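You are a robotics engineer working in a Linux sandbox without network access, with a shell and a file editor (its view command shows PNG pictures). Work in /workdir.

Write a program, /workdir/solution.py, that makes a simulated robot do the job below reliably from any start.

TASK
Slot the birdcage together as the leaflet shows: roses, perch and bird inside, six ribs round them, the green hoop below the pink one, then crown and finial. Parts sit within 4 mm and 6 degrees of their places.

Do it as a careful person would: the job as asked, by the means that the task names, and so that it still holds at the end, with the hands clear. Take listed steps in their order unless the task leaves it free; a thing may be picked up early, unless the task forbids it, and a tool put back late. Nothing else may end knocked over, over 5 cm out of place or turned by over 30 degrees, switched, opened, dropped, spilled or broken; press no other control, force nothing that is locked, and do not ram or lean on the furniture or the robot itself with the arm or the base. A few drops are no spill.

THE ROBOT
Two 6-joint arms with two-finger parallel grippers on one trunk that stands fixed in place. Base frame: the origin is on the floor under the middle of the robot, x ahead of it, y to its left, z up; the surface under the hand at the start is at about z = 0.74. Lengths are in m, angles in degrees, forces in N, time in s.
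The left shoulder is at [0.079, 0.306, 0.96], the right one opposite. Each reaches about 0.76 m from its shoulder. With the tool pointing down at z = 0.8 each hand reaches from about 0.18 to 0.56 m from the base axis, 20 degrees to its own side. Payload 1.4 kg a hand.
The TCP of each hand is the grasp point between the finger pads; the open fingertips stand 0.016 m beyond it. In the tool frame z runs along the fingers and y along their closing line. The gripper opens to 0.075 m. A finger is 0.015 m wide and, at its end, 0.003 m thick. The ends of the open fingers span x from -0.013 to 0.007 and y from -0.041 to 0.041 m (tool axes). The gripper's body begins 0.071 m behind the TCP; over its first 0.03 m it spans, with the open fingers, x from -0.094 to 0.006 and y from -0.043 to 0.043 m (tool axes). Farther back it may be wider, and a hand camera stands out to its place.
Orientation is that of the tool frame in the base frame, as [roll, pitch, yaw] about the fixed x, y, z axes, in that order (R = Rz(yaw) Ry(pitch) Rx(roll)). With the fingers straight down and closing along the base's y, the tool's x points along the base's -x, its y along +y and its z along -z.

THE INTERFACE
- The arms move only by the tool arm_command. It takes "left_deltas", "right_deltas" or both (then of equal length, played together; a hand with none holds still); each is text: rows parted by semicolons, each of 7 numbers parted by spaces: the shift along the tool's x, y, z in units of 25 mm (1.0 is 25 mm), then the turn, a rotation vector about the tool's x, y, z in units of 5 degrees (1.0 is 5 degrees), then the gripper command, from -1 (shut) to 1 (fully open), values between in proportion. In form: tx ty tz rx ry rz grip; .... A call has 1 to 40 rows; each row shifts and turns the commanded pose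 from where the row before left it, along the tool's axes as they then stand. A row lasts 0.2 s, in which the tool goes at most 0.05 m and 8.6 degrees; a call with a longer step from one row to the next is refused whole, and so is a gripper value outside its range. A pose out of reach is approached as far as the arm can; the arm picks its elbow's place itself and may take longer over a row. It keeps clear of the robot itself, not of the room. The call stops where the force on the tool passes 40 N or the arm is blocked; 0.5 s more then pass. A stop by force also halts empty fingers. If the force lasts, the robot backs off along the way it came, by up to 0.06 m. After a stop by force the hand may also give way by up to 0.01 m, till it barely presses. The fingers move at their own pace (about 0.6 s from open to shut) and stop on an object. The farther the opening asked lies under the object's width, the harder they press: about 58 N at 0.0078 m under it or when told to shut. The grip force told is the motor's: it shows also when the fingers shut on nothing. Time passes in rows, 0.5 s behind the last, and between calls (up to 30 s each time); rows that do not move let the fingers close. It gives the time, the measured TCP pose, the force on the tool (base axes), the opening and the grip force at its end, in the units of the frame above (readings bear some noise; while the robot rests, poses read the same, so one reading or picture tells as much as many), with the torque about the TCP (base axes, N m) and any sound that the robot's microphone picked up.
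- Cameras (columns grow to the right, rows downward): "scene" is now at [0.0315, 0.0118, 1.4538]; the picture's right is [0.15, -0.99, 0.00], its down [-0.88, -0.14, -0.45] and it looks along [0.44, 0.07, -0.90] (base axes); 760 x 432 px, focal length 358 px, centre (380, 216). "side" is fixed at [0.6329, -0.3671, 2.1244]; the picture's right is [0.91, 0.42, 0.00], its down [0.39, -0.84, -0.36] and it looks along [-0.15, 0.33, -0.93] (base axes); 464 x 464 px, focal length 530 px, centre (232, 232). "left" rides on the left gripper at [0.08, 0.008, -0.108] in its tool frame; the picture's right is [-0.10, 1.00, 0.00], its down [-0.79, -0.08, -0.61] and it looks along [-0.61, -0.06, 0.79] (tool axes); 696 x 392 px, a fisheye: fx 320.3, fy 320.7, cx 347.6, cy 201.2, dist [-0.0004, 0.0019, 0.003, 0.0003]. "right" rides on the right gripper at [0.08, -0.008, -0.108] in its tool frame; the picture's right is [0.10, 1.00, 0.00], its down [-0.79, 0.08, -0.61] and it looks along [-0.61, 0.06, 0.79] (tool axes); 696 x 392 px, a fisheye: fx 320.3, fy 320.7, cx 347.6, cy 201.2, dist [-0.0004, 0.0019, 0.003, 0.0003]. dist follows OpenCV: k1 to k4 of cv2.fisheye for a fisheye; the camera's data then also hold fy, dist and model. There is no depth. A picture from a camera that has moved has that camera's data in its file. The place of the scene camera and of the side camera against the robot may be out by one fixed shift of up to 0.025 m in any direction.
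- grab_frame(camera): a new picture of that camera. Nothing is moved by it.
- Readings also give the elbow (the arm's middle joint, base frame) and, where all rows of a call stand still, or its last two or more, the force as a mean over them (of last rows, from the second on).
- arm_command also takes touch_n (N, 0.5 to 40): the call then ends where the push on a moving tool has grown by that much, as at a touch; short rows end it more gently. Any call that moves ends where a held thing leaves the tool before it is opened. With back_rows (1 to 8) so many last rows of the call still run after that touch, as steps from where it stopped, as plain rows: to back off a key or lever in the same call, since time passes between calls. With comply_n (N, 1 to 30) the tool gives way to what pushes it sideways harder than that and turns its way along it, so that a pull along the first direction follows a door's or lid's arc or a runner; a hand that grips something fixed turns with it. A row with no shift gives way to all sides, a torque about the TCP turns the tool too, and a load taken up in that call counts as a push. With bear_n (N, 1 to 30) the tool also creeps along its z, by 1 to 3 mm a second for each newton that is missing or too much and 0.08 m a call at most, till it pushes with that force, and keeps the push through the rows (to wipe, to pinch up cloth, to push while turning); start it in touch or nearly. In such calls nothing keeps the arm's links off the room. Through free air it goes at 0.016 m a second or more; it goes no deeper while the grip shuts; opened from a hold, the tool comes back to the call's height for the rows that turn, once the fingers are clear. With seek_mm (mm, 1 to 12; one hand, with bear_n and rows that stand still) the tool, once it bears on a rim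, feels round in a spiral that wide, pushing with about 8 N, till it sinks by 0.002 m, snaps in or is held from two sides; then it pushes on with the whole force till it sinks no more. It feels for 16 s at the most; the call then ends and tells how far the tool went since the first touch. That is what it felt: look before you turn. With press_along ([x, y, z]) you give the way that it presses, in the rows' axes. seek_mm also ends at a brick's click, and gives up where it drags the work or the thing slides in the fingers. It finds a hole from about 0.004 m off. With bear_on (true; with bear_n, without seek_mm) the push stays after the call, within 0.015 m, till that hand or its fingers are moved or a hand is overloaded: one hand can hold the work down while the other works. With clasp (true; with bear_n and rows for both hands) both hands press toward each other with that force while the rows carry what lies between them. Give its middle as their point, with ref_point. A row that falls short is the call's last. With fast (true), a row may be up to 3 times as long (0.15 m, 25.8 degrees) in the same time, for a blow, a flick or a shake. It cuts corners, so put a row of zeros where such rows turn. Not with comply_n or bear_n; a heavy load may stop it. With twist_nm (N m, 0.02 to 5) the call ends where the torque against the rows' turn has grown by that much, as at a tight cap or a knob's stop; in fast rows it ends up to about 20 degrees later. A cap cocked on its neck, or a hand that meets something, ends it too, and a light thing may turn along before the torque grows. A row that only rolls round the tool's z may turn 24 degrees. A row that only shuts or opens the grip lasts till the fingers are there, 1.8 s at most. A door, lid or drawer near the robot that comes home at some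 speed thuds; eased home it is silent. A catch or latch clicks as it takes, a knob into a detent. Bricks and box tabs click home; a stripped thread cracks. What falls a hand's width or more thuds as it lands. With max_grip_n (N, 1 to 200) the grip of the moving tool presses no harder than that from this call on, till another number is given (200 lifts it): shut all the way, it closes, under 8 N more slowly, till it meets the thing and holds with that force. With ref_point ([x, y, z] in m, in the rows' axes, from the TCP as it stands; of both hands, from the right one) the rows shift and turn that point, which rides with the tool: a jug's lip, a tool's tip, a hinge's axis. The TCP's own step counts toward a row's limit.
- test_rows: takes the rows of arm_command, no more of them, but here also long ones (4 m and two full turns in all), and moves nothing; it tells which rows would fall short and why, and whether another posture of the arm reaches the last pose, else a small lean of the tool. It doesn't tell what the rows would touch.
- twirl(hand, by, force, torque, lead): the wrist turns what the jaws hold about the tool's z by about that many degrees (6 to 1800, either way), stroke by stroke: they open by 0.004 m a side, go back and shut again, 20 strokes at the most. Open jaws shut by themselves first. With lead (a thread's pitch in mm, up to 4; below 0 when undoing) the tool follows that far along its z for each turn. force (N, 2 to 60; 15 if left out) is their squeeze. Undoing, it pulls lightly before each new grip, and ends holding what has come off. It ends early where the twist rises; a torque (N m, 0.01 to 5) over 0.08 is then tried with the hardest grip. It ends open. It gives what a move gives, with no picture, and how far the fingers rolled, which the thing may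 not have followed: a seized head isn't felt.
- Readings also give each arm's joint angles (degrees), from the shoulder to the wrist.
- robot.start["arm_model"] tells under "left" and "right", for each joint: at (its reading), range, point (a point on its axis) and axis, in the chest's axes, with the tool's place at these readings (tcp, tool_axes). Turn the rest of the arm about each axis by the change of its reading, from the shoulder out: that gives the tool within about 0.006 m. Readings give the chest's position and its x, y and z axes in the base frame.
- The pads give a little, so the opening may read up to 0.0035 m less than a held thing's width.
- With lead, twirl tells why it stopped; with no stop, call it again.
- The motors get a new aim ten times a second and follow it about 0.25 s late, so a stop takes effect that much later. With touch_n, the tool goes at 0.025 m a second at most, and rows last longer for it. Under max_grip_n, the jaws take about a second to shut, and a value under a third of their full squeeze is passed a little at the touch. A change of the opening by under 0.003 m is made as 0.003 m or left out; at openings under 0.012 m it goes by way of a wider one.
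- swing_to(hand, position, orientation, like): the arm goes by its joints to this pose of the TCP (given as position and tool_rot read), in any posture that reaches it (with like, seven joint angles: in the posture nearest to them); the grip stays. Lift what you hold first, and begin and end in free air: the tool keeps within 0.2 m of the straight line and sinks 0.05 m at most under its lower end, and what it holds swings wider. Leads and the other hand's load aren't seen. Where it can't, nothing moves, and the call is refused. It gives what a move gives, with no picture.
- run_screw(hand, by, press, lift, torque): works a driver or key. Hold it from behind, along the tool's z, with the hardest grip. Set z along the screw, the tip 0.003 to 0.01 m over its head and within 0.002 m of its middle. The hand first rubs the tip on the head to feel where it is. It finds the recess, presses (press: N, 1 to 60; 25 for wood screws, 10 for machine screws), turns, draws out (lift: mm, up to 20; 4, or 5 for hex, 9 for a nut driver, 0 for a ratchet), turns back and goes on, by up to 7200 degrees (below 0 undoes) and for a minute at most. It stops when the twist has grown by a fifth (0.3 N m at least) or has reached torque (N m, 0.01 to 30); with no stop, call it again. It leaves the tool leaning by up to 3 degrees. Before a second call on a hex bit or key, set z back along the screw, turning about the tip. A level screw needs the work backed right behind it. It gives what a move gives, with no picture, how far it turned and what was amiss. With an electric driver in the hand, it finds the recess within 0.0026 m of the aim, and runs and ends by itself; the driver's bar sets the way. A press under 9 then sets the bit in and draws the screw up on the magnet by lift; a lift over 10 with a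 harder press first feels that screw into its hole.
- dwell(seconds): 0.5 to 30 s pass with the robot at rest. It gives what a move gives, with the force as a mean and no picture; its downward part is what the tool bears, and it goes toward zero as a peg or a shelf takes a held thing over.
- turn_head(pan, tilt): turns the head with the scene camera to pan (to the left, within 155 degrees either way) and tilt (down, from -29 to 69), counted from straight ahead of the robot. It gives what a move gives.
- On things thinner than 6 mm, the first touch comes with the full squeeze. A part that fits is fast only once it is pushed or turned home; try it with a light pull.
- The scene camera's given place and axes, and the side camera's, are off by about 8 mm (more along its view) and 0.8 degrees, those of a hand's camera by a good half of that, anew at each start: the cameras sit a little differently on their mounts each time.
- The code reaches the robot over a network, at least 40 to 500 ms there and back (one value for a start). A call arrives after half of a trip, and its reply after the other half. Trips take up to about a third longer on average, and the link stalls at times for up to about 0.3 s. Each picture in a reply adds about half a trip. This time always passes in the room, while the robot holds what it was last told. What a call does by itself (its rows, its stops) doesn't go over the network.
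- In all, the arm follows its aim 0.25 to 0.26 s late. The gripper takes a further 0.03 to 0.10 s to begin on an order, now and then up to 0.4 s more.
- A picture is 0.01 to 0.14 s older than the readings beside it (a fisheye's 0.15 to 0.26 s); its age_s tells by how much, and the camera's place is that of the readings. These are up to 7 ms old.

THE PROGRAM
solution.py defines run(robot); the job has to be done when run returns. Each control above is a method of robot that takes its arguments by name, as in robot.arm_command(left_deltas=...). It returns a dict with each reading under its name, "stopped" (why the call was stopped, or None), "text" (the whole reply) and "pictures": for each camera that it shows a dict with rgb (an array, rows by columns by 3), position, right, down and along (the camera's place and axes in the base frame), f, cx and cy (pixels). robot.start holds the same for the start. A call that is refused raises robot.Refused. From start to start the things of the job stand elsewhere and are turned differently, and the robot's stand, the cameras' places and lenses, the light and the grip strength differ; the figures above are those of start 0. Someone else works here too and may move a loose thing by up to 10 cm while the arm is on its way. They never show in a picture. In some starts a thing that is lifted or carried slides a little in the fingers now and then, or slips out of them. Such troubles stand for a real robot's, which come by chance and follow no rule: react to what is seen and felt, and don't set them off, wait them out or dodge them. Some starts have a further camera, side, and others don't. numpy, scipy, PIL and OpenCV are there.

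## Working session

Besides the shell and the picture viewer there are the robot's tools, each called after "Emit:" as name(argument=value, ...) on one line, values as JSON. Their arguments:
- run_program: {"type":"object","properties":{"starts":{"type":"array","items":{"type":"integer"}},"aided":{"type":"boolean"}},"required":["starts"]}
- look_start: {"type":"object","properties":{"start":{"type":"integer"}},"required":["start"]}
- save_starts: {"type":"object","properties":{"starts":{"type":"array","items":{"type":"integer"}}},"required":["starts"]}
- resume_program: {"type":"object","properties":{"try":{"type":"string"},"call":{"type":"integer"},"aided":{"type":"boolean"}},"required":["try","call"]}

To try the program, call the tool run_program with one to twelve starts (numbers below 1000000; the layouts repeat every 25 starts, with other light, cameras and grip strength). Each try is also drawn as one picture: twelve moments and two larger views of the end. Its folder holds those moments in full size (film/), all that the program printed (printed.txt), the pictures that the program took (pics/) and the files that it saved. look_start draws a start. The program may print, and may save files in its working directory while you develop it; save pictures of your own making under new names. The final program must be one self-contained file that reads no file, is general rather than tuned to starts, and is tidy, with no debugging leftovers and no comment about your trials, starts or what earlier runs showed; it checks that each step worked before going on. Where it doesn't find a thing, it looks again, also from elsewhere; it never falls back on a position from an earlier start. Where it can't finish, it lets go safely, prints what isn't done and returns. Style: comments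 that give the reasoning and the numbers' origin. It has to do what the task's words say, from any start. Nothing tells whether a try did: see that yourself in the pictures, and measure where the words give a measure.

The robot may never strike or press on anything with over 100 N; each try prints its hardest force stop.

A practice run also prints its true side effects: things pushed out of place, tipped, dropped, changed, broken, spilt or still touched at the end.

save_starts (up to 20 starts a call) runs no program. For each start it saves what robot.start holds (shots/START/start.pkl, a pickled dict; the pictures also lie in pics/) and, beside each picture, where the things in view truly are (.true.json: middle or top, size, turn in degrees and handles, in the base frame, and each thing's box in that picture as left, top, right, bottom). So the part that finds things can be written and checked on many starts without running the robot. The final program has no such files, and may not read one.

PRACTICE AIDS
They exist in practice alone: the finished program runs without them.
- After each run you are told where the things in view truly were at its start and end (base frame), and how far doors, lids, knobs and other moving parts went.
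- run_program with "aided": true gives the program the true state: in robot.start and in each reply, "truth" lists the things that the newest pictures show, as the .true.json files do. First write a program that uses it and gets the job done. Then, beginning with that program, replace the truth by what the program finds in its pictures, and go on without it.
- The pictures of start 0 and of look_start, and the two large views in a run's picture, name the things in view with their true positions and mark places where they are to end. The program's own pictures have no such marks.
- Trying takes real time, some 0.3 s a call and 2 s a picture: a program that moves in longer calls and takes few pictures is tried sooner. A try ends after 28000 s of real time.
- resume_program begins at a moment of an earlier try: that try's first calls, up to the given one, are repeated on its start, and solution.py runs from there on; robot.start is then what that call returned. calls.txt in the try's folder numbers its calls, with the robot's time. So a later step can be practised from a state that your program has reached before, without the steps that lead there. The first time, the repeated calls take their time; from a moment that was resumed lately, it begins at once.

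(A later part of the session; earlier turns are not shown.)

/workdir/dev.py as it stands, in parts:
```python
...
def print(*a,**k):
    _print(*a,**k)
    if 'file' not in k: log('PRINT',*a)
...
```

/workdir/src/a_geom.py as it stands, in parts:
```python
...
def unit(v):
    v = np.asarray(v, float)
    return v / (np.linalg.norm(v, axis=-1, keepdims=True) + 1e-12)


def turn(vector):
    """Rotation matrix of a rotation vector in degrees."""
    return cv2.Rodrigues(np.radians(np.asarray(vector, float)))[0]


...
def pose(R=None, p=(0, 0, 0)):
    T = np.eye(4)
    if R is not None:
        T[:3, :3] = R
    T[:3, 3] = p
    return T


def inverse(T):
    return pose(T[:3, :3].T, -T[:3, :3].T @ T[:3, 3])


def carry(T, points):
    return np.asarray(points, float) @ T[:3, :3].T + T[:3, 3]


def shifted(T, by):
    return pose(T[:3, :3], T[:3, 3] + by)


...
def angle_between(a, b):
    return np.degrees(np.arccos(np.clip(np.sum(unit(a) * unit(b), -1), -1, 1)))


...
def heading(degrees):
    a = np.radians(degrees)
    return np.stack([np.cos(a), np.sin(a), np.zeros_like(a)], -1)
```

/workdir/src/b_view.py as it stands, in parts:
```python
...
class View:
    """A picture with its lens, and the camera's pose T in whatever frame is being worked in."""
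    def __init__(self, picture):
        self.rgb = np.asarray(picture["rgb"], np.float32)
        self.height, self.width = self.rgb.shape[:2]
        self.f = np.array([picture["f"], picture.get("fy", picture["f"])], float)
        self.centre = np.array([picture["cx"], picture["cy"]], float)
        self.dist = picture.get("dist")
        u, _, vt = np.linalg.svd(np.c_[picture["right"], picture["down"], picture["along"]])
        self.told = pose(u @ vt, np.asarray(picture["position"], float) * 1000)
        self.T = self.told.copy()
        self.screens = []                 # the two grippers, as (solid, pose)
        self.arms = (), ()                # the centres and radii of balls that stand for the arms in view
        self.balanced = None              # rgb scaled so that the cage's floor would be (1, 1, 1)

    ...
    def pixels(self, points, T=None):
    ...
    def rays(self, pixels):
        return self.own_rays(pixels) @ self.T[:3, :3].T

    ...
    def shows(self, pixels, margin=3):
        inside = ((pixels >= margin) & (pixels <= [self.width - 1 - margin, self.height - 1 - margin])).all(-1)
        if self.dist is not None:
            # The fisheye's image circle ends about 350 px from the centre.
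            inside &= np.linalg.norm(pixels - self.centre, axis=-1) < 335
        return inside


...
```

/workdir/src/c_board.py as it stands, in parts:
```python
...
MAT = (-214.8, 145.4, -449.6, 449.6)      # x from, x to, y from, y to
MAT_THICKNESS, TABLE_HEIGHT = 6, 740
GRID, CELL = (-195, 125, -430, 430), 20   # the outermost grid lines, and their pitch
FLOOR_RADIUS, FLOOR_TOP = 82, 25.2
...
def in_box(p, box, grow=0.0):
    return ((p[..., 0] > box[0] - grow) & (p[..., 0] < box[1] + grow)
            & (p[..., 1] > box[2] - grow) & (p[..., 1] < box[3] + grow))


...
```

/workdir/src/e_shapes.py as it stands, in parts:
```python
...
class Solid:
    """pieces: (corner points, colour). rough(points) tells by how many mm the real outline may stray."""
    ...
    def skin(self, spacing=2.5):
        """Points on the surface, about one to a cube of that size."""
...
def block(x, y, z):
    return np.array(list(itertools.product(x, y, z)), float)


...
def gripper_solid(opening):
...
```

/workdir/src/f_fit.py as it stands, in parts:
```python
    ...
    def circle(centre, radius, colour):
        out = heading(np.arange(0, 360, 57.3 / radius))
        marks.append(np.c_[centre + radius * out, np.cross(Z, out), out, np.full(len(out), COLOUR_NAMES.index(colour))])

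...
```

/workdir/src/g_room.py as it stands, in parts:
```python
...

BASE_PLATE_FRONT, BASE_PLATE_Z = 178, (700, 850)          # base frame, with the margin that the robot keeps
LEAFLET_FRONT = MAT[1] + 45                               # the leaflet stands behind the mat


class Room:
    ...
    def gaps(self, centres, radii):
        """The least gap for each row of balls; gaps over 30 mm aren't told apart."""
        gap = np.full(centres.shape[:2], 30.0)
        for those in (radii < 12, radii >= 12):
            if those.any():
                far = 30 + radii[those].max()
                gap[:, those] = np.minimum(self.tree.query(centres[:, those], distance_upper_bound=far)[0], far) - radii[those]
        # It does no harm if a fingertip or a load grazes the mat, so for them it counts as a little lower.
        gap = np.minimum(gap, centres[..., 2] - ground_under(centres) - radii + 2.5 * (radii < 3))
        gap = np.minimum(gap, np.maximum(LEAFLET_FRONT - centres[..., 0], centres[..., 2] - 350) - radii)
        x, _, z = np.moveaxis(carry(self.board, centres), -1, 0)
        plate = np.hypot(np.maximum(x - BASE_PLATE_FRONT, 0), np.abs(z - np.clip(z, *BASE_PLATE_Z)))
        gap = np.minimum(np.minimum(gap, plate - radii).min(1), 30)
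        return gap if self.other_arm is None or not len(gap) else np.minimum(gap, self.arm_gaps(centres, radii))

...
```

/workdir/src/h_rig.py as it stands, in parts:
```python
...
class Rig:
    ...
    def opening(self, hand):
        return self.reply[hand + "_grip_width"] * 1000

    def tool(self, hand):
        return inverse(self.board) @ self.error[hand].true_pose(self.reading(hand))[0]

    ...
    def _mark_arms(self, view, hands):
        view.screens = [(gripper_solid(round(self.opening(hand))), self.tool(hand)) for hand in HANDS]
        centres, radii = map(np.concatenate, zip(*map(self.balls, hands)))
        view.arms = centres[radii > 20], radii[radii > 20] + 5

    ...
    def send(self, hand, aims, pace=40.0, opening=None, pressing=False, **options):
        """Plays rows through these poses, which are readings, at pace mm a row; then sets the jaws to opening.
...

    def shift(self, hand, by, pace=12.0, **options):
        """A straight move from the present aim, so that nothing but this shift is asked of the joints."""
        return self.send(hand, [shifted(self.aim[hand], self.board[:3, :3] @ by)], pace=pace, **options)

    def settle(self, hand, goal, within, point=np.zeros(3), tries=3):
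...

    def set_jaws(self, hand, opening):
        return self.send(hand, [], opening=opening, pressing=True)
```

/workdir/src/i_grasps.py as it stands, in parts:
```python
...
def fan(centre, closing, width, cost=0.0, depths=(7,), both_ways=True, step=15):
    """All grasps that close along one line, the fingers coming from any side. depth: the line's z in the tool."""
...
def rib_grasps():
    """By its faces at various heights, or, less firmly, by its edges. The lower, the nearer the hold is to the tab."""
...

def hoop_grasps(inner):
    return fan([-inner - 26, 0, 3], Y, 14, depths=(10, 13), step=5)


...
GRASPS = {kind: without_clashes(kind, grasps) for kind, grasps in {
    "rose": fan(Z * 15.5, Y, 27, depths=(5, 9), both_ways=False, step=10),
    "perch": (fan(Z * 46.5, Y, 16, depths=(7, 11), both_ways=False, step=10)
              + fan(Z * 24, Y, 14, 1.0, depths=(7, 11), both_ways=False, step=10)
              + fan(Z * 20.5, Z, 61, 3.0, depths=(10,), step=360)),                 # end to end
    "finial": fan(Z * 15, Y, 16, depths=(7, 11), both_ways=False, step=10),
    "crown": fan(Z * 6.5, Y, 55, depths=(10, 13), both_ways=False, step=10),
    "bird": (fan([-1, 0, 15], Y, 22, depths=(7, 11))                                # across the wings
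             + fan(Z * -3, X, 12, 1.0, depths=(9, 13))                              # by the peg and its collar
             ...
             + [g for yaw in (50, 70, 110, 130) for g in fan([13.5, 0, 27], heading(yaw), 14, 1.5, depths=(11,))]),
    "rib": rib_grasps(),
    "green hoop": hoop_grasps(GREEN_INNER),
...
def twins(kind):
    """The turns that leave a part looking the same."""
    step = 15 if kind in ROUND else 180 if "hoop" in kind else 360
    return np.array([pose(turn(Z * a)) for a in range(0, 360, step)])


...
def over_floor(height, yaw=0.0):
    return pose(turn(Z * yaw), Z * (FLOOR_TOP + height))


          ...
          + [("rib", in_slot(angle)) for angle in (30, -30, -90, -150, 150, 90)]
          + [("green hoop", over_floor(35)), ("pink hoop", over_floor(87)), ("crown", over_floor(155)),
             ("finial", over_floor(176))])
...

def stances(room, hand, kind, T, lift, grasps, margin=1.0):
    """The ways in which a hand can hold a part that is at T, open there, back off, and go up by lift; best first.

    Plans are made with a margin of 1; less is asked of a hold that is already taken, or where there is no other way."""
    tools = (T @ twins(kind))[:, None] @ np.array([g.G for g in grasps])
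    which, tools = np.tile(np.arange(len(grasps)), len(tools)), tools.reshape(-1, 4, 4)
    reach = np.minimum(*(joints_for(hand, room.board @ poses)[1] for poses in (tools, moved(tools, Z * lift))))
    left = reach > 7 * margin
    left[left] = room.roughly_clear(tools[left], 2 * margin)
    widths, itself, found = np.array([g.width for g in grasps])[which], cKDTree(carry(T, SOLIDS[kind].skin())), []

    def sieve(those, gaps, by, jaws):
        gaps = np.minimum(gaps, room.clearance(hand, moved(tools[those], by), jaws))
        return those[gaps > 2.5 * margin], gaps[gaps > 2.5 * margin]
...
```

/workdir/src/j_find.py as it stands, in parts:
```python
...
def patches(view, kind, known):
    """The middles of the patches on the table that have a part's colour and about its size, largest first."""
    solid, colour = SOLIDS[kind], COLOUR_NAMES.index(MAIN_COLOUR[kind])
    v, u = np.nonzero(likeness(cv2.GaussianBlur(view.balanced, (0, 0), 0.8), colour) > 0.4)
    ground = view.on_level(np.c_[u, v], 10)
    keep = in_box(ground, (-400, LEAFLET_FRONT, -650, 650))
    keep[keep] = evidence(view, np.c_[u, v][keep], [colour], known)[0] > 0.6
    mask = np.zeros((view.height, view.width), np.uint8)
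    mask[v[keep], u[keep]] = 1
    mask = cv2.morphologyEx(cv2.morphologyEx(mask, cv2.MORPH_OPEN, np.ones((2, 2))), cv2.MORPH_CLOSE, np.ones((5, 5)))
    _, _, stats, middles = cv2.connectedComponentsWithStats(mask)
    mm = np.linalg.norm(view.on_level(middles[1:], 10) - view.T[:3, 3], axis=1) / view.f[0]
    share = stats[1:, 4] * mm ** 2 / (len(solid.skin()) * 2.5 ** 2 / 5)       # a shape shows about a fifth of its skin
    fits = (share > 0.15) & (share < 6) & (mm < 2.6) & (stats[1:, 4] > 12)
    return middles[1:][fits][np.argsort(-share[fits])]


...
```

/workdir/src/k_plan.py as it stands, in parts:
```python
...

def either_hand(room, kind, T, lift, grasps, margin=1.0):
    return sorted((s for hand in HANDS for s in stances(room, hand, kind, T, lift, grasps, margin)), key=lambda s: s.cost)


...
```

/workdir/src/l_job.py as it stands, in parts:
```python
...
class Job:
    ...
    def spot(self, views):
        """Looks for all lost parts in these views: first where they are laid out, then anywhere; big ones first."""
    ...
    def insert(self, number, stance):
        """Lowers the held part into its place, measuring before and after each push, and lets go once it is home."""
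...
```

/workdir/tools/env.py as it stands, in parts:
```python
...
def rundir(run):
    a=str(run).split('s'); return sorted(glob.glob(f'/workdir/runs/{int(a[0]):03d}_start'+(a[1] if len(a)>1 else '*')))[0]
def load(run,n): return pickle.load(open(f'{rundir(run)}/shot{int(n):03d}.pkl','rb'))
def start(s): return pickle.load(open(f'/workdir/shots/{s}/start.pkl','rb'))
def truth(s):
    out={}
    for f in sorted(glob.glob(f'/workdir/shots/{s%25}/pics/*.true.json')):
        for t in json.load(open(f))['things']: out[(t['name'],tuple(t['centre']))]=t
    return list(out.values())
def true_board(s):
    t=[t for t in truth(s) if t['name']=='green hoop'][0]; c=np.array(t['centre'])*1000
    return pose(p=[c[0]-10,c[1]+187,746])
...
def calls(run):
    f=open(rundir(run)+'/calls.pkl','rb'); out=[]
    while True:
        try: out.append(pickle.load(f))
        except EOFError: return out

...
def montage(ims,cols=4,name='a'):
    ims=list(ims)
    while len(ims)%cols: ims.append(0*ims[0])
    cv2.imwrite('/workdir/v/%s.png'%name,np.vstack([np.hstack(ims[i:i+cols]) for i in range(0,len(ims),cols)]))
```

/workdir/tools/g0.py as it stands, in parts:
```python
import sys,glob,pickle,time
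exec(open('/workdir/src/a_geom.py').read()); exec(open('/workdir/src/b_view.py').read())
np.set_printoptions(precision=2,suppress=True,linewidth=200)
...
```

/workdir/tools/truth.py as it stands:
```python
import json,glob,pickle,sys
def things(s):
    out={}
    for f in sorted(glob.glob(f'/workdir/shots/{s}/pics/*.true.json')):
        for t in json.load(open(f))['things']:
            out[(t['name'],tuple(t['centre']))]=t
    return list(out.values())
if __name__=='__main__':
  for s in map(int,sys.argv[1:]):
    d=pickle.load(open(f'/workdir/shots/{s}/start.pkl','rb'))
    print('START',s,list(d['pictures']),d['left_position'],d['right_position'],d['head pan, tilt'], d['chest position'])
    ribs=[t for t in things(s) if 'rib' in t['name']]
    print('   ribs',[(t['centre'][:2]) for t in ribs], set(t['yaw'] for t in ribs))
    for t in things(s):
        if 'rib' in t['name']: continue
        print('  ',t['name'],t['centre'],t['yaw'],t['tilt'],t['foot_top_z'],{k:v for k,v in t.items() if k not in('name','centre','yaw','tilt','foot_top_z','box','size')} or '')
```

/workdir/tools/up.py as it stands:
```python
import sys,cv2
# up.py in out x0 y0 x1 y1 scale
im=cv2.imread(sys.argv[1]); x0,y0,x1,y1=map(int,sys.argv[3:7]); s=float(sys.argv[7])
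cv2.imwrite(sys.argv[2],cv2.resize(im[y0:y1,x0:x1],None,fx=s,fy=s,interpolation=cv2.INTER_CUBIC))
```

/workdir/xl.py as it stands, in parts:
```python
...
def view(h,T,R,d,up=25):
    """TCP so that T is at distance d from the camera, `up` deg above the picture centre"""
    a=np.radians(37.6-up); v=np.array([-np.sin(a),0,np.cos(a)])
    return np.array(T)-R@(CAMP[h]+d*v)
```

```bash
cd /workdir; export OMP_NUM_THREADS=1 OPENBLAS_NUM_THREADS=1; cat > tools/t31.py <<'E'
exec(open('/workdir/tools/env.py').read())
# hand shots whose camera is nearest to the plate
out=[]
for run in ('11s4','11s6','11s7','11s8'):
    for f in sorted(glob.glob(rundir(run)+'/shot*.pkl'))[:70]:
        d=pickle.load(open(f,'rb'))
        if d['cam']=='scene' or not d['located']: continue
        C=d['board']@d['T']; v=View(d['pic']); v.T=C
        P=np.array([[150,y,845.] for y in range(-400,401,20)])
        n=(v.shows(v.pixels(P))&((P-C[:3,3])@C[:3,2]>0)).sum()
        if n>2: out.append((run,int(f[-7:-4]),n,C[:3,3].round()))
seen=set()
for o in out:
    k=(o[0],tuple((o[3]/30).round()))
    if k not in seen: seen.add(k); print(*o)
E
python3 tools/t31.py | head -60; python3 tools/up.py start0/pics/000_side.png v/b.png 0 0 300 300 3
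```

```text
11s4 7 22 [ 556. -228.  824.]
11s4 16 16 [366.  49. 827.]
11s4 19 25 [428. 244. 843.]
11s4 26 19 [397. -25. 829.]
11s4 29 21 [ 594. -235.  823.]
11s6 4 3 [251.  -7. 833.]
11s6 7 24 [302. 291. 844.]
11s6 16 3 [152. -17. 922.]
11s6 18 9 [ 500. -122.  925.]
11s6 19 21 [306. 220. 914.]
11s6 20 6 [ 499. -120.  913.]
11s6 26 12 [153.  42. 928.]
11s6 28 5 [455. -63. 939.]
11s6 29 24 [198. 201. 915.]
11s6 34 7 [455. -61. 947.]
11s6 39 11 [284. 135. 939.]
11s6 46 4 [ 168. -109.  926.]
11s7 4 13 [240.  56. 829.]
11s7 5 12 [244.  86. 829.]
11s7 6 13 [ 390. -226.  831.]
11s7 7 28 [ 443.   62. 1003.]
11s7 8 13 [ 388. -226.  820.]
11s7 12 15 [ 374. -242.  834.]
11s7 14 21 [249. 171. 831.]
11s7 15 19 [264. 151. 835.]
11s7 17 24 [ 500. -347.  967.]
11s7 26 10 [144. -65. 913.]
11s8 7 25 [ 498. -270.  827.]
11s8 17 20 [ 541. -328.  928.]
11s8 24 18 [341.  46. 823.]
11s8 26 23 [ 458. -215.  830.]
11s8 27 21 [451. 110. 988.]
11s8 28 23 [ 461. -216.  816.]
11s8 32 24 [ 459. -240.  828.]
11s8 34 4 [245.   3. 898.]
11s8 40 3 [419.  50. 796.]
11s8 42 3 [419.  47. 792.]
11s8 46 6 [402.  76. 788.]
11s8 48 21 [269.  39. 902.]
11s8 49 21 [296.  42. 896.]
11s8 53 14 [ 214.  214. 1113.]
11s8 54 30 [ 206. -186. 1110.]
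11s8 55 11 [ 223.  253. 1110.]
11s8 56 20 [ 210. -405. 1108.]
11s8 57 24 [ 291.  135. 1100.]
11s8 58 24 [ 293. -131. 1094.]
11s8 59 37 [ 388.  426. 1086.]
11s8 60 37 [ 393. -425. 1077.]
11s8 61 6 [ 355.  180. 1101.]
11s8 62 6 [ 354. -184. 1093.]
11s8 63 6 [ 343.  152. 1106.]
11s8 64 5 [ 326. -119. 1104.]
```

View /workdir/v/b.png

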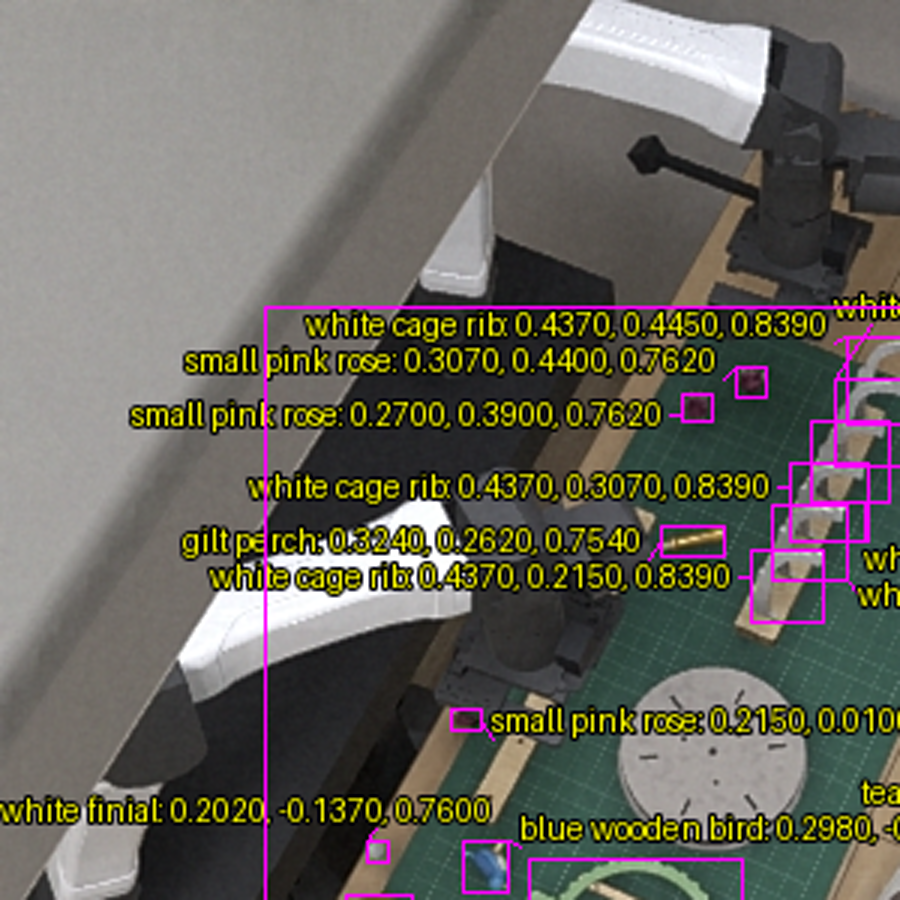

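```bash
cd /workdir; export OMP_NUM_THREADS=1 OPENBLAS_NUM_THREADS=1; cat > tools/t32.py <<'E'
exec(open('/workdir/tools/env.py').read())
ims=[]
for run,n in (('11s7',26),('11s6',26),('11s6',46),('11s7',14),('11s8',48),('11s8',26)):
    d=load(run,n); v=View(d['pic']); v.T=d['board']@d['T']
    im=np.uint8(255*(d['pic']['rgb'][:,:,::-1]/255.)**.6).copy()
    for x,z,c in ((160,830,(0,0,255)),(160,810,(0,255,255)),(d['board'][0,3]-250,740,(255,255,0))):
        P=np.array([[x,y,z] for y in range(-450,451,8)],float); P=P[(P-v.T[:3,3])@v.T[:3,2]>0]
        for p in v.pixels(P): cv2.circle(im,tuple(np.int32(p)),1,c,-1)
    im=np.ascontiguousarray(im[::-1,::-1]); cv2.putText(im,f"{run} {n}",(5,20),0,.7,(0,255,255),2); ims.append(im)
montage(ims,2)
E
python3 tools/t32.py
```

```text
(no output)
```

View /workdir/v/a.png

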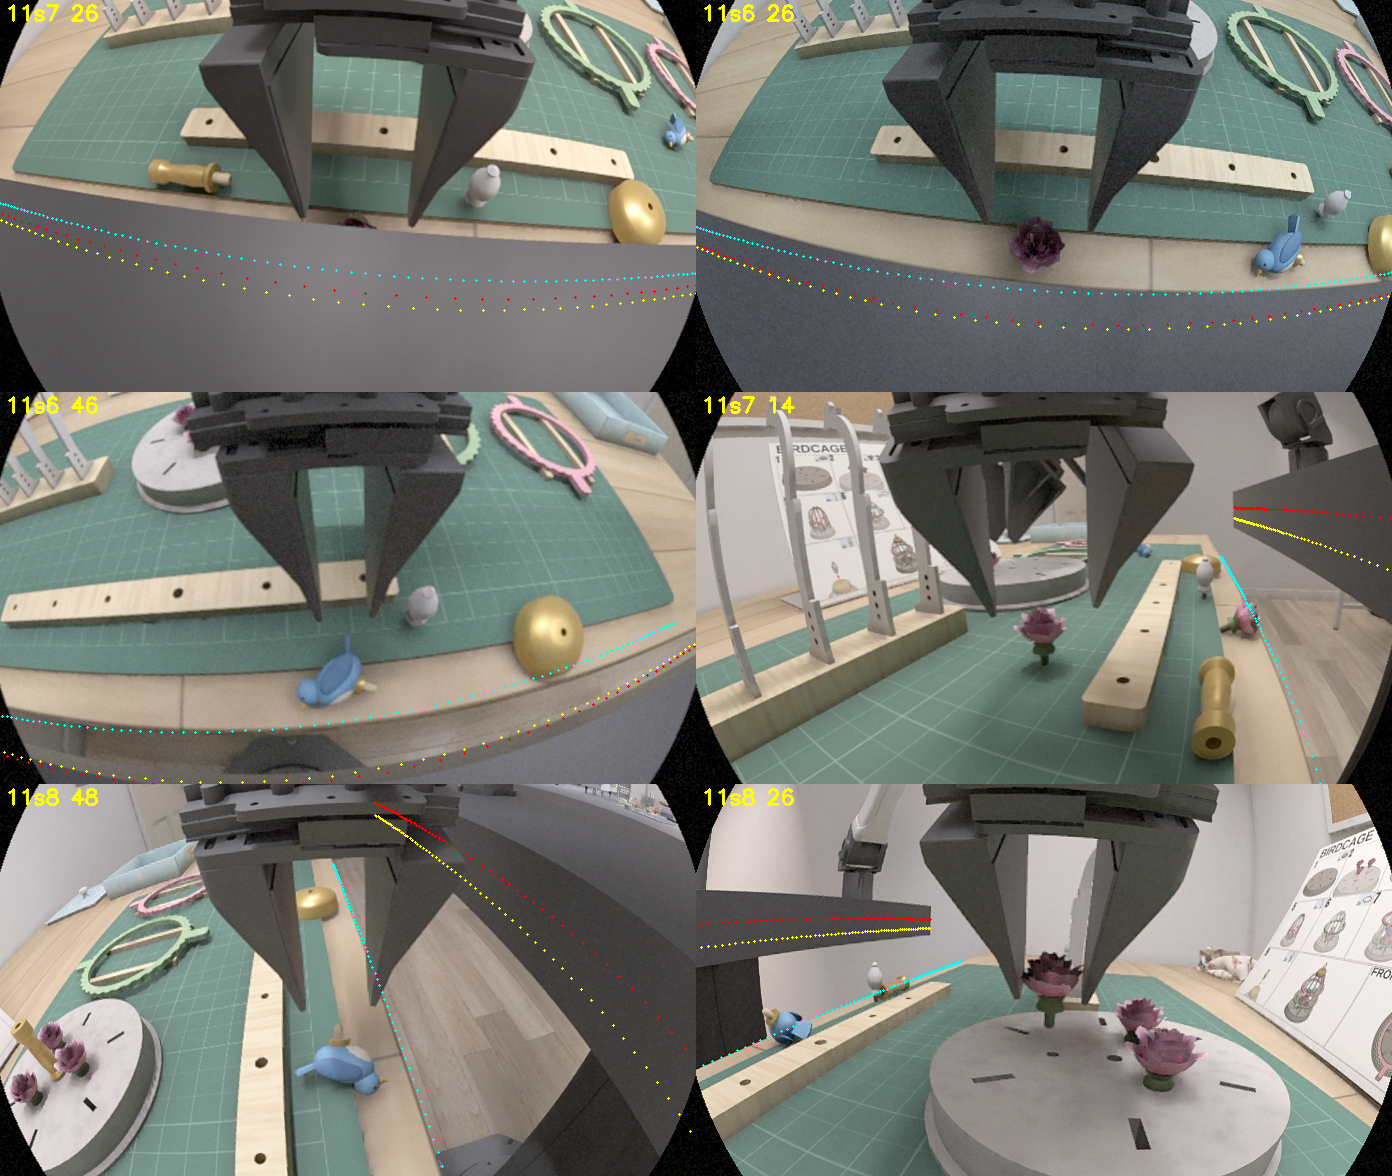

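```bash
cd /workdir; export OMP_NUM_THREADS=1 OPENBLAS_NUM_THREADS=1; cat > tools/t33.py <<'E'
exec(open('/workdir/tools/env.py').read())
def line(run,n,px,off):
    d=load(run,n); v=View(d['pic']); v.T=d['board']@d['T']
    out=[]
    for p in px:
        p=np.array([695,391])-(np.array(p)-off); r=v.rays(p); nrm=unit(np.array([r[2],-r[0]])); out.append((nrm,nrm@v.T[[0,2],3]))
    return out
top=line('11s7',26,[(100,194),(500,240),(650,245)],(0,0))+line('11s6',26,[(800,250),(1000,285),(1200,291)],(696,0))+line('11s8',26,[(800,896),(900,903)],(696,784))+line('11s7',14,[(1300,472),(1380,451)],(696,392))
bot=line('11s8',26,[(800,952),(900,939)],(696,784))+line('11s7',14,[(1300,566),(1360,602)],(696,392))+line('11s8',48,[(500,935),(600,1060)],(0,784))
for L in (top,bot):
    A=np.array([l[0] for l in L]); b=np.array([l[1] for l in L]); x=np.linalg.lstsq(A,b,rcond=None)[0]; print(x,A@x-b)
E
python3 tools/t33.py; python3 - <<'E'
import sys; sys.path.insert(0,'/workdir/tools')
from truth import things
for t in things(4):
    if 'rib' not in t['name'] or 1: print(t['name'],t['size'],t['centre'])
E
```

```text
[166.6  855.71] [ 1.39  0.4   0.32  0.08 -0.87 -0.97  0.41 -0.83  0.18  0.77]
[159.33 790.83] [-0.65 -0.39  1.53  0.35 -1.51  0.57]
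small pink rose [0.028, 0.028, 0.033] [0.311, 0.209, 0.756]
small pink rose [0.028, 0.028, 0.033] [0.427, 0.138, 0.762]
small pink rose [0.028, 0.028, 0.033] [0.306, -0.158, 0.756]
gilt perch [0.018, 0.018, 0.061] [0.355, 0.206, 0.755]
blue wooden bird [0.052, 0.022, 0.042] [0.37, -0.09, 0.771]
white cage rib [0.061, 0.004, 0.183] [0.537, 0.345, 0.839]
white cage rib [0.061, 0.004, 0.183] [0.537, 0.299, 0.839]
white cage rib [0.061, 0.004, 0.183] [0.537, 0.253, 0.839]
white cage rib [0.061, 0.004, 0.183] [0.537, 0.207, 0.839]
white cage rib [0.061, 0.004, 0.183] [0.537, 0.161, 0.839]
white cage rib [0.061, 0.004, 0.183] [0.537, 0.115, 0.839]
green hoop [0.156, 0.203, 0.006] [0.545, -0.217, 0.757]
pink hoop [0.144, 0.191, 0.006] [0.545, -0.396, 0.757]
gilt crown [0.055, 0.055, 0.021] [0.325, 0.032, 0.756]
white finial [0.016, 0.016, 0.04] [0.391, -0.338, 0.766]
teal craft board [0.9, 0.36, 0.026] [0.5, -0.03, 0.753]
```

```bash
cd /workdir; export OMP_NUM_THREADS=1 OPENBLAS_NUM_THREADS=1; cat > tools/t34.py <<'E'
# builds layouts/S.pkl: part poses from the finder, snapped to the true centres
exec(open('/workdir/tools/env.py').read())
class R:
    def __init__(s,st): s.start=st
NAME={'small pink rose':'rose','gilt perch':'perch','blue wooden bird':'bird','gilt crown':'crown','white finial':'finial'}
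os.makedirs('layouts',exist_ok=True)
for s in map(int,sys.argv[1:]):
    J=Job(R(start(s))); J.spot(J.rig.first_views); B=true_board(s); out=[]; msg=''
    for t in truth(s):
        if t['name'] not in NAME: continue
        k=NAME[t['name']]; c=carry(inverse(B),np.array(t['centre'])*1000); S=SOLIDS[k]
        near=[p for p in J.parts if p.kind==k and p.T is not None and np.linalg.norm((carry(p.T,S.middle)-c)[:2])<15]
        cands=[turn(Z*t['yaw'])@turn(X*sg*t['tilt']) for sg in (-1,1)]
        if near:
            Rm=near[0].T[:3,:3]; Rr=min(cands,key=lambda Q:angle_between(Q[:,2],Rm[:,2])); e=angle_between(Rr[:,2],Rm[:,2])
            if e>20:
                msg+=' %s off %.0f'%(k,e)
                if k in ROUND: Rr=Rm
        else: Rr=cands[0]; msg+=' %s unseen'%k
        out.append((k,pose(Rr,c-Rr@S.middle)))
    pickle.dump(dict(board=B,parts=out),open('layouts/%d.pkl'%s,'wb'))
    gaps=[]
    for i,(k,T) in enumerate(out):
        for k2,T2 in out[:i]:
            g=cKDTree(carry(T,SOLIDS[k].skin(1.5))).query(carry(T2,SOLIDS[k2].skin(1.5)))[0].min()
            if g<14: gaps.append('%s-%s %.0f'%(k,k2,g))
    print(s,B[:2,3].round(),len(out),msg,gaps,flush=True)
E
(python3 tools/t34.py $(seq 0 12) > /tmp/a.txt 2>&1 &  python3 tools/t34.py $(seq 13 24) > /tmp/b.txt 2>&1; wait); cat /tmp/a.txt /tmp/b.txt
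```

```text
0 [435.  70.] 7  []
1 [485. -80.] 7  rose off 24 ['crown-bird 9']
2 [435. -80.] 7  []
3 [535. -80.] 7  []
4 [535. -30.] 7  []
5 [435. -30.] 7  []
6 [435. -30.] 7  bird off 29 []
7 [ 435. -130.] 7  rose off 50 []
8 [485. -80.] 7  ['finial-perch 1']
9 [435. -80.] 7  rose unseen perch unseen crown unseen finial unseen []
10 [485. -80.] 7  []
11 [435.  20.] 7  rose off 21 []
12 [ 435. -130.] 7  rose off 22 []
13 [ 485. -130.] 7  []
14 [ 435. -130.] 7  []
15 [535. -80.] 7  []
16 [435. -30.] 7  bird unseen []
17 [485. -30.] 7  []
18 [485. -30.] 7  []
19 [535.  20.] 7  []
20 [435. -80.] 7  finial unseen []
21 [435. -30.] 7  []
22 [ 435. -130.] 7  bird off 25 ['finial-perch 8']
23 [435.  20.] 7  []
24 [535. -80.] 7  []
```

```bash
cd /workdir; python3 - <<'E'
import pickle,glob
for d in ('runs/008_start4','runs/009_start4','runs/010_start4'):
    f=open(d+'/calls.pkl','rb'); n=0
    while True:
        try: c=pickle.load(f)
        except EOFError: break
        if c[0]=='test_rows' and n<2: n+=1; print(d,str(c[1])[:200],str(c[2])[:600])
E
grep -h -i "short\|test_rows" runs/00[89]_start4/log.txt runs/010_start4/log.txt | cut -c1-330 | head -8; cat xp.py | head -40
```

```text
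runs/008_start4 {'right_deltas': '6.7992 11.9952 11.7164 -0.0135 1.8760 -0.1084 1'} {'stopped': None, 'text': "right hand would fall short: row 1 (row 1: the arm would meet the robot's body; short by 0.125 m and 3.0 degrees; no clear posture reaches the last pose from here; it does with the tool turned by [30.0, 0.0, 0.0] degrees about the base axes)", 'right hand would fall short': "row 1 (row 1: the arm would meet the robot's body; short by 0.125 m and 3.0 degrees; no clear posture reaches the last pose from here; it does with the tool turned by [30.0, 0.0, 0.0] degrees about the base axes)", 'truth': [{'name': 'small pink rose', 'centre': [0.311, 0.209, 0.756], 'size': [0.
runs/008_start4 {'right_deltas': '6.5385 11.9946 10.1378 -0.0135 1.8760 -0.1084 1'} {'stopped': None, 'text': "right hand would fall short: row 1 (row 1: the arm would meet the robot's body; short by 0.07 m and 1.0 degrees; no clear posture reaches the last pose from here)", 'right hand would fall short': "row 1 (row 1: the arm would meet the robot's body; short by 0.07 m and 1.0 degrees; no clear posture reaches the last pose from here)", 'truth': [{'name': 'small pink rose', 'centre': [0.311, 0.209, 0.756], 'size': [0.028, 0.028, 0.033], 'yaw': -24.0, 'tilt': 0, 'foot_top_z': [0.74, 0.773]}, {'name': 'small pink rose', 'centre': [0.427, 0.138, 0.762], 'size': [0.028, 0.028,
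runs/009_start4 {'right_deltas': '-1.3524 12.1201 6.1882 -0.0077 1.8938 -0.1600 1; 0.0000 0.0000 6.8000 0.0000 0.0000 0.0000 1; 6.0000 0.0000 0.0000 0.0000 0.0000 0.0000 1'} {'stopped': None, 'text': "right hand would fall short: row 3 (row 3: the arm would meet the robot's body; short by 0.056 m and 0.0 degrees; no clear posture reaches the last pose from here; it does with the tool turned by [11.0, -11.0, 0.0] degrees about the base axes)", 'right hand would fall short': "row 3 (row 3: the arm would meet the robot's body; short by 0.056 m and 0.0 degrees; no clear posture reaches the last pose from here; it does with the tool turned by [11.0, -11.0, 0.0] degrees about the base axes)", 'truth': [{'name': 'small pink rose', 'centre': [0.311, 0.209, 0.756], 'size':
runs/009_start4 {'right_deltas': '-3.4103 12.1452 4.3268 -0.0490 -4.1061 -0.1532 1; 3.0000 0.0000 5.1962 0.0000 0.0000 0.0000 1; 5.1962 0.0000 -3.0000 0.0000 0.0000 0.0000 1'} {'stopped': None, 'text': "right hand would fall short: row 3 (row 3: the arm would meet the robot's body; short by 0.061 m and 0.0 degrees; no clear posture reaches the last pose from here; it does with the tool turned by [0.0, -15.0, 0.0] degrees about the base axes)", 'right hand would fall short': "row 3 (row 3: the arm would meet the robot's body; short by 0.061 m and 0.0 degrees; no clear posture reaches the last pose from here; it does with the tool turned by [0.0, -15.0, 0.0] degrees about the base axes)", 'truth': [{'name': 'small pink rose', 'centre': [0.311, 0.209, 0.756], 'size': [
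   29 plate 780 right hand would fall short: row 1 (row 1: the arm would meet the robot's body; short by 0.125 m and 3.0 degrees; no clear posture reaches the last pose from here; it does with the tool turned by [30.0, 0.0, 0.0] degrees about the base axes)
   30 plate 820 right hand would fall short: row 1 (row 1: the arm would meet the robot's body; short by 0.07 m and 1.0 degrees; no clear posture reaches the last pose from here)
   31 plate 860 right hand would fall short: row 1 (row 1: the arm would meet the robot's body; short by 0.004 m and 0.0 degrees; no clear posture reaches the last pose from here; it does with the tool turned by [-11.0, 11.0, 0.0] degrees about the base axes)
   41 plate x 780 -100 0 right  row 3 (row 3: the arm would meet the robot's body; short by 0.056 m and 0.0 degrees; no clear posture reaches the last pose from here; it does 
   42 plate x 800 -100 30 right  row 3 (row 3: the arm would meet the robot's body; short by 0.061 m and 0.0 degrees; no clear posture reaches the last pose from here; it does 
   42 plate x 830 -100 0 right  row 3 (row 3: the arm would meet the robot's body; short by 0.056 m and 0.0 degrees; no clear posture reaches the last pose from here; it does 
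   43 plate x 850 -100 0 right  row 3 (row 3: the arm would meet the robot's body; short by 0.05 m and 0.0 degrees; no clear posture reaches the last pose from here; it does w
   44 plate x 860 -100 0 right  row 3 (row 3: the arm would meet the robot's body; short by 0.043 m and 0.0 degrees; no clear posture reaches the last pose from here; it does 
START=int(os.getcwd().split('start')[1].split('_')[0])
def in_rack(k): return pose(turn(Z*180),[-14.3,145+46*k,20])
def truths(rig,name):
    h=[t for t in rig.robot.start['truth'] if t['name']=='green hoop'][0]; o=np.array(h['centre'])*1000-[10,-187,0]; o[2]=746
    return [(np.array(t['centre'])*1000-o,t) for t in rig.robot.truth if name in t['name']]
def vantages(room,hand,point,now,distance=190,avoid=None,opening=WIDEST):
    R=np.array([tool_turn(a,t,r) for a in range(-180,180,15) for t in range(10,71,10) for r in (0,)])
    T=np.tile(np.eye(4),(len(R),1,1)); T[:,:3,:3]=R; sight=R@np.array([-np.sin(.33),0,np.cos(.33)])
    T[:,:3,3]=point-distance*sight-R@MOUNT[hand][:3,3]
    q,m=joints_for(hand,room.board@T); ok=m>8; T,q,sight=T[ok],q[ok],sight[ok]
    g=room.clearance(hand,T,opening); cost=np.abs(q-joints_for(hand,room.board@now)[0]).max(1)/100+np.abs(angle_between(sight,-Z)-55)/20
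    if avoid is not None: cost+=np.abs(angle_between(sight*[1,1,0],avoid*[1,1,0])-90)/20
    return [T[k] for k in np.argsort(cost) if g[k]>18]
def travel(rig,things,hand,goal,load=None):
    room=Room(rig.board,things,rig.balls(OTHER[hand])); w=find_way(room,hand,rig.tool(hand),goal,max(rig.asked[hand],rig.opening(hand)),load)
    if w is None: raise Trouble('no way')
    return rig.follow(hand,w)
PARK={'left':pose(tool_turn(0,10),[300,400,990]),'right':pose(tool_turn(0,10),[300,-400,990])}
def park(rig,things,h): return travel(rig,things,h,inverse(rig.board)@PARK[h])
def th(T): z=T[:3,2]; return round(angle_between(z,-Z)),round(np.degrees(np.arctan2(z[1],z[0])))
def down_in(rig,h): return [float(x) for x in rig.aim[h][:3,:3].T@-Z]
def probe(rig,h,goals,grip=1):
    rows=[]; A=rig.aim[h]
    for B in goals: S=inverse(A)@B; rows.append('%.4f '*6%(*S[:3,3]/25,*turn_of(S[:3,:3])/5)+str(grip)); A=B
    return rig.robot.test_rows(**{h+'_deltas':'; '.join(rows)})['text'].replace('hand would fall short:','')[:150]
```

```bash
cd /workdir; export OMP_NUM_THREADS=1 OPENBLAS_NUM_THREADS=1; cat > tools/t35.py <<'E'
exec(open('/workdir/tools/env.py').read())
last=None
for n,c in enumerate(calls('11s4')[:95]):
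    for t in c[2].get('truth') or []:
        if 'perch' in t['name'] and t['centre']!=last:
            last=t['centre']; print(n+1,c[0],c[2].get('clock'),last,c[2].get('left_position'),c[2].get('right_position'))
        if 'perch' in t['name'] and 55<n<82: print('   seen',n+1,t['centre'])
E
python3 tools/t35.py; tail -12 runs/011_start4/printed.txt; sed -n 70,82p runs/011_start4/calls.txt | cut -c1-100
```

```text
1 arm_command 15.4 [0.355, 0.206, 0.755] [0.2879, 0.3832, 1.0082] [0.3157, -0.1076, 0.9745]
10 arm_command 59.4 [0.354, 0.207, 0.755] [0.424, 0.1371, 0.7732] [0.2874, -0.3748, 1.0089]
11 arm_command 60.9 [0.353, 0.207, 0.755] [0.4237, 0.1371, 0.8015] [0.2874, -0.3747, 1.0089]
28 arm_command 87.6 [0.354, 0.207, 0.755] [0.5466, -0.0031, 0.7918] [0.5424, -0.0878, 0.8408]
   seen 57 [0.354, 0.207, 0.755]
   seen 58 [0.354, 0.207, 0.755]
   seen 59 [0.354, 0.207, 0.755]
   seen 60 [0.354, 0.207, 0.755]
   seen 61 [0.354, 0.207, 0.755]
   seen 62 [0.354, 0.207, 0.755]
   seen 63 [0.354, 0.207, 0.755]
   seen 64 [0.354, 0.207, 0.755]
   seen 65 [0.354, 0.207, 0.755]
   seen 66 [0.354, 0.207, 0.755]
   seen 67 [0.354, 0.207, 0.755]
   seen 68 [0.354, 0.207, 0.755]
   seen 69 [0.354, 0.207, 0.755]
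   seen 70 [0.354, 0.207, 0.755]
   seen 71 [0.354, 0.207, 0.755]
   seen 72 [0.354, 0.207, 0.755]
   seen 73 [0.354, 0.207, 0.755]
   seen 74 [0.354, 0.207, 0.755]
   seen 75 [0.354, 0.207, 0.755]
   seen 76 [0.354, 0.207, 0.755]
77 arm_command 199.8 [0.387, 0.289, 0.755] [0.3337, 0.1711, 0.7977] [0.5787, -0.0935, 0.8394]
   seen 77 [0.387, 0.289, 0.755]
   seen 78 [0.387, 0.289, 0.755]
   seen 79 [0.387, 0.289, 0.755]
   seen 80 [0.387, 0.289, 0.755]
   seen 81 [0.387, 0.289, 0.755]
   seen 82 [0.387, 0.289, 0.755]
88 arm_command 231.6 [0.389, 0.289, 0.755] [0.3817, 0.2631, 0.7631] [0.2877, -0.3772, 1.0081]
89 arm_command 233.2 [0.388, 0.29, 0.781] [0.381, 0.2633, 0.7903] [0.2877, -0.3772, 1.0081]
91 arm_command 245.7 [0.434, 0.063, 0.772] [0.4138, 0.0446, 0.7831] [0.2877, -0.3772, 1.0081]
93 arm_command 248.7 [0.434, 0.063, 0.755] [0.4141, 0.0444, 0.7663] [0.2877, -0.3772, 1.0081]
94 arm_command 249.8 [0.432, 0.066, 0.755] [0.4141, 0.0446, 0.7656] [0.2877, -0.3772, 1.0081]
Trying again, as the perch is no longer where it was
Trying again, as the pink hoop doesn't go into its place
The birdcage is together.
70 179.3 s arm_command
71 179.5 s grab_frame
72 180.1 s grab_frame
73 181.8 s arm_command
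74 183.2 s arm_command
75 183.4 s grab_frame
76 183.9 s grab_frame
77 199.8 s arm_command
78 200.0 s grab_frame
79 206.2 s arm_command
80 211.0 s arm_command
81 211.2 s grab_frame
82 211.9 s grab_frame
```

```bash
cd /workdir; cp -r src src_v1; python3 - <<'E'
import re
def sub(f,a,b,n=1):
    s=open('src/'+f).read(); assert s.count(a)>=1,(f,a); assert n!=1 or s.count(a)==1,(f,a,s.count(a)); open('src/'+f,'w').write(s.replace(a,b))
# board
sub('c_board.py','MAT_THICKNESS, TABLE_HEIGHT = 6, 740\n','MAT_THICKNESS, TABLE_HEIGHT, TABLE_FRONT = 6, 740, -250\n')
sub('j_find.py','in_box(ground, (-400, LEAFLET_FRONT, -650, 650))','in_box(ground, (TABLE_FRONT - 30, LEAFLET_FRONT, -650, 650))')
# plate
sub('g_room.py','''BASE_PLATE_FRONT, BASE_PLATE_Z = 178, (700, 850)          # base frame, with the margin that the robot keeps
LEAFLET_FRONT = MAT[1] + 45                               # the leaflet stands behind the mat
''','''BEAM_FRONT, BEAM_Z = 165, (790, 856)      # base frame: the beam that both arms stand on, as their cameras see it
BEAM = Solid([(block([-50, BEAM_FRONT], [-450, 450], BEAM_Z), "dark")])
LEAFLET_FRONT = MAT[1] + 45               # the leaflet stands behind the mat
''')
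sub('g_room.py','''        plate = np.hypot(np.maximum(x - BASE_PLATE_FRONT, 0), np.abs(z - np.clip(z, *BASE_PLATE_Z)))
        gap = np.minimum(np.minimum(gap, plate - radii).min(1), 30)
''','''        beam = np.hypot(np.maximum(x - BEAM_FRONT, 0), z - np.clip(z, *BEAM_Z)) - 5       # the robot's own margin
        gap = np.minimum(np.minimum(gap, beam - radii).min(1), 30)
''')
sub('h_rig.py','''        view.screens = [(gripper_solid(round(self.opening(hand))), self.tool(hand)) for hand in HANDS]
''','''        view.screens = [(gripper_solid(round(self.opening(hand))), self.tool(hand)) for hand in HANDS]
        view.screens.append((BEAM, inverse(self.board)))
''')
sub('b_view.py','# the two grippers, as (solid, pose)','# the two grippers and the robot\'s beam, as (solid, pose)')
sub('h_rig.py','''    def shift(self, hand, by, pace=12.0, **options):
        """A straight move from the present aim, so that nothing but this shift is asked of the joints."""
        return self.send(hand, [shifted(self.aim[hand], self.board[:3, :3] @ by)], pace=pace, **options)
''','''    def shift(self, hand, *offsets, pace=12.0, **options):
        """Straight moves to these offsets from the present aim, so that nothing else is asked of the joints."""
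        return self.send(hand, [shifted(self.aim[hand], self.board[:3, :3] @ by) for by in offsets], pace=pace, **options)
''')
sub('h_rig.py','''    def set_jaws(self, hand, opening):
        return self.send(hand, [], opening=opening, pressing=True)
''','''    def set_jaws(self, hand, opening, force=200):
        return self.send(hand, [], opening=opening, pressing=True, max_grip_n=force)
''')
# grasps
sub('i_grasps.py','''def hoop_grasps(inner):''','''def bird_grasps():
    """Across the wings; by the head; by the tail; or round the breast, one pad in the hollow behind the head."""
    grasps = fan([-1, 0, 15], Y, 22, depths=(7, 11)) + fan([-22, 0, 16.5], [0.42, 0, 0.91], 3, 2.0, depths=(9, 13))
    grasps += [g for yaw in (50, 70, 90, 110, 130) for g in fan([13.5, 0, 27], heading(yaw), 14, 1.0, depths=(11,))]
    spine, nape = turn(-Y * 32)[:, 0], turn(-Y * 32)[:, 2]      # a plane square to nape touches both back and head
    for lean in range(-60, 61, 15):
        around = fan([8.3, 0, 18.5], turn(spine * lean) @ nape, 23, 1.0 + abs(lean) / 100, depths=(8, 12))
        grasps += [g for g in around if abs(g.G[:3, 2] @ spine) < 0.6]
    return grasps


def hoop_grasps(inner):''')
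s=open('src/i_grasps.py').read(); a=s.index('    "bird": (fan('); b=s.index('    "rib": rib_grasps()')
open('src/i_grasps.py','w').write(s[:a]+'    "bird": bird_grasps(),\n'+s[b:])
sub('i_grasps.py','over_floor(87)','over_floor(88)')
sub('i_grasps.py','def stances(room, hand, kind, T, lift, grasps, margin=1.0):','def stances(room, hand, kind, T, lift, grasps, margin=1.0, turns=None):')
sub('i_grasps.py','''    Plans are made with a margin of 1; less is asked of a hold that is already taken, or where there is no other way."""
    tools = (T @ twins(kind))[:, None]''','''    Plans are made with a margin of 1; less is asked of a hold that is already taken, or where there is no other way.
    turns are further poses of the part, relative to T, that will do as well."""
    tools = (T @ (twins(kind) if turns is None else turns))[:, None]''')
sub('k_plan.py','''def either_hand(room, kind, T, lift, grasps, margin=1.0):
    return sorted((s for hand in HANDS for s in stances(room, hand, kind, T, lift, grasps, margin)), key=lambda s: s.cost)
''','''def either_hand(room, *what):
    return sorted((stance for hand in HANDS for stance in stances(room, hand, *what)), key=lambda s: s.cost)
''')
E
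sed -n '/^def levelled/,/^def vantages/p' src/k_plan.py | head -3; python3 - <<'E'
exec(open('/workdir/tools/env.py').read())
import collections
print(collections.Counter((g.width,round(g.cost,2)) for g in GRASPS['bird']))
E
```

```text
def levelled(kind, T):
    """A round part's pose with its free spin chosen so that its y is level, and stood up straight if it nearly is."""
    axis = T[:3, 2]
Counter({(14, 1.6): 59, (23, 1.75): 55, (22, 0.0): 48, (22, 0.6): 48, (23, 2.35): 38, (23, 2.2): 33, (23, 1.6): 32, (23, 1.45): 32, (23, 2.05): 32, (23, 1.9): 27, (23, 1.3): 26, (3, 2.9): 24, (23, 1.15): 16, (3, 2.3): 12})
```

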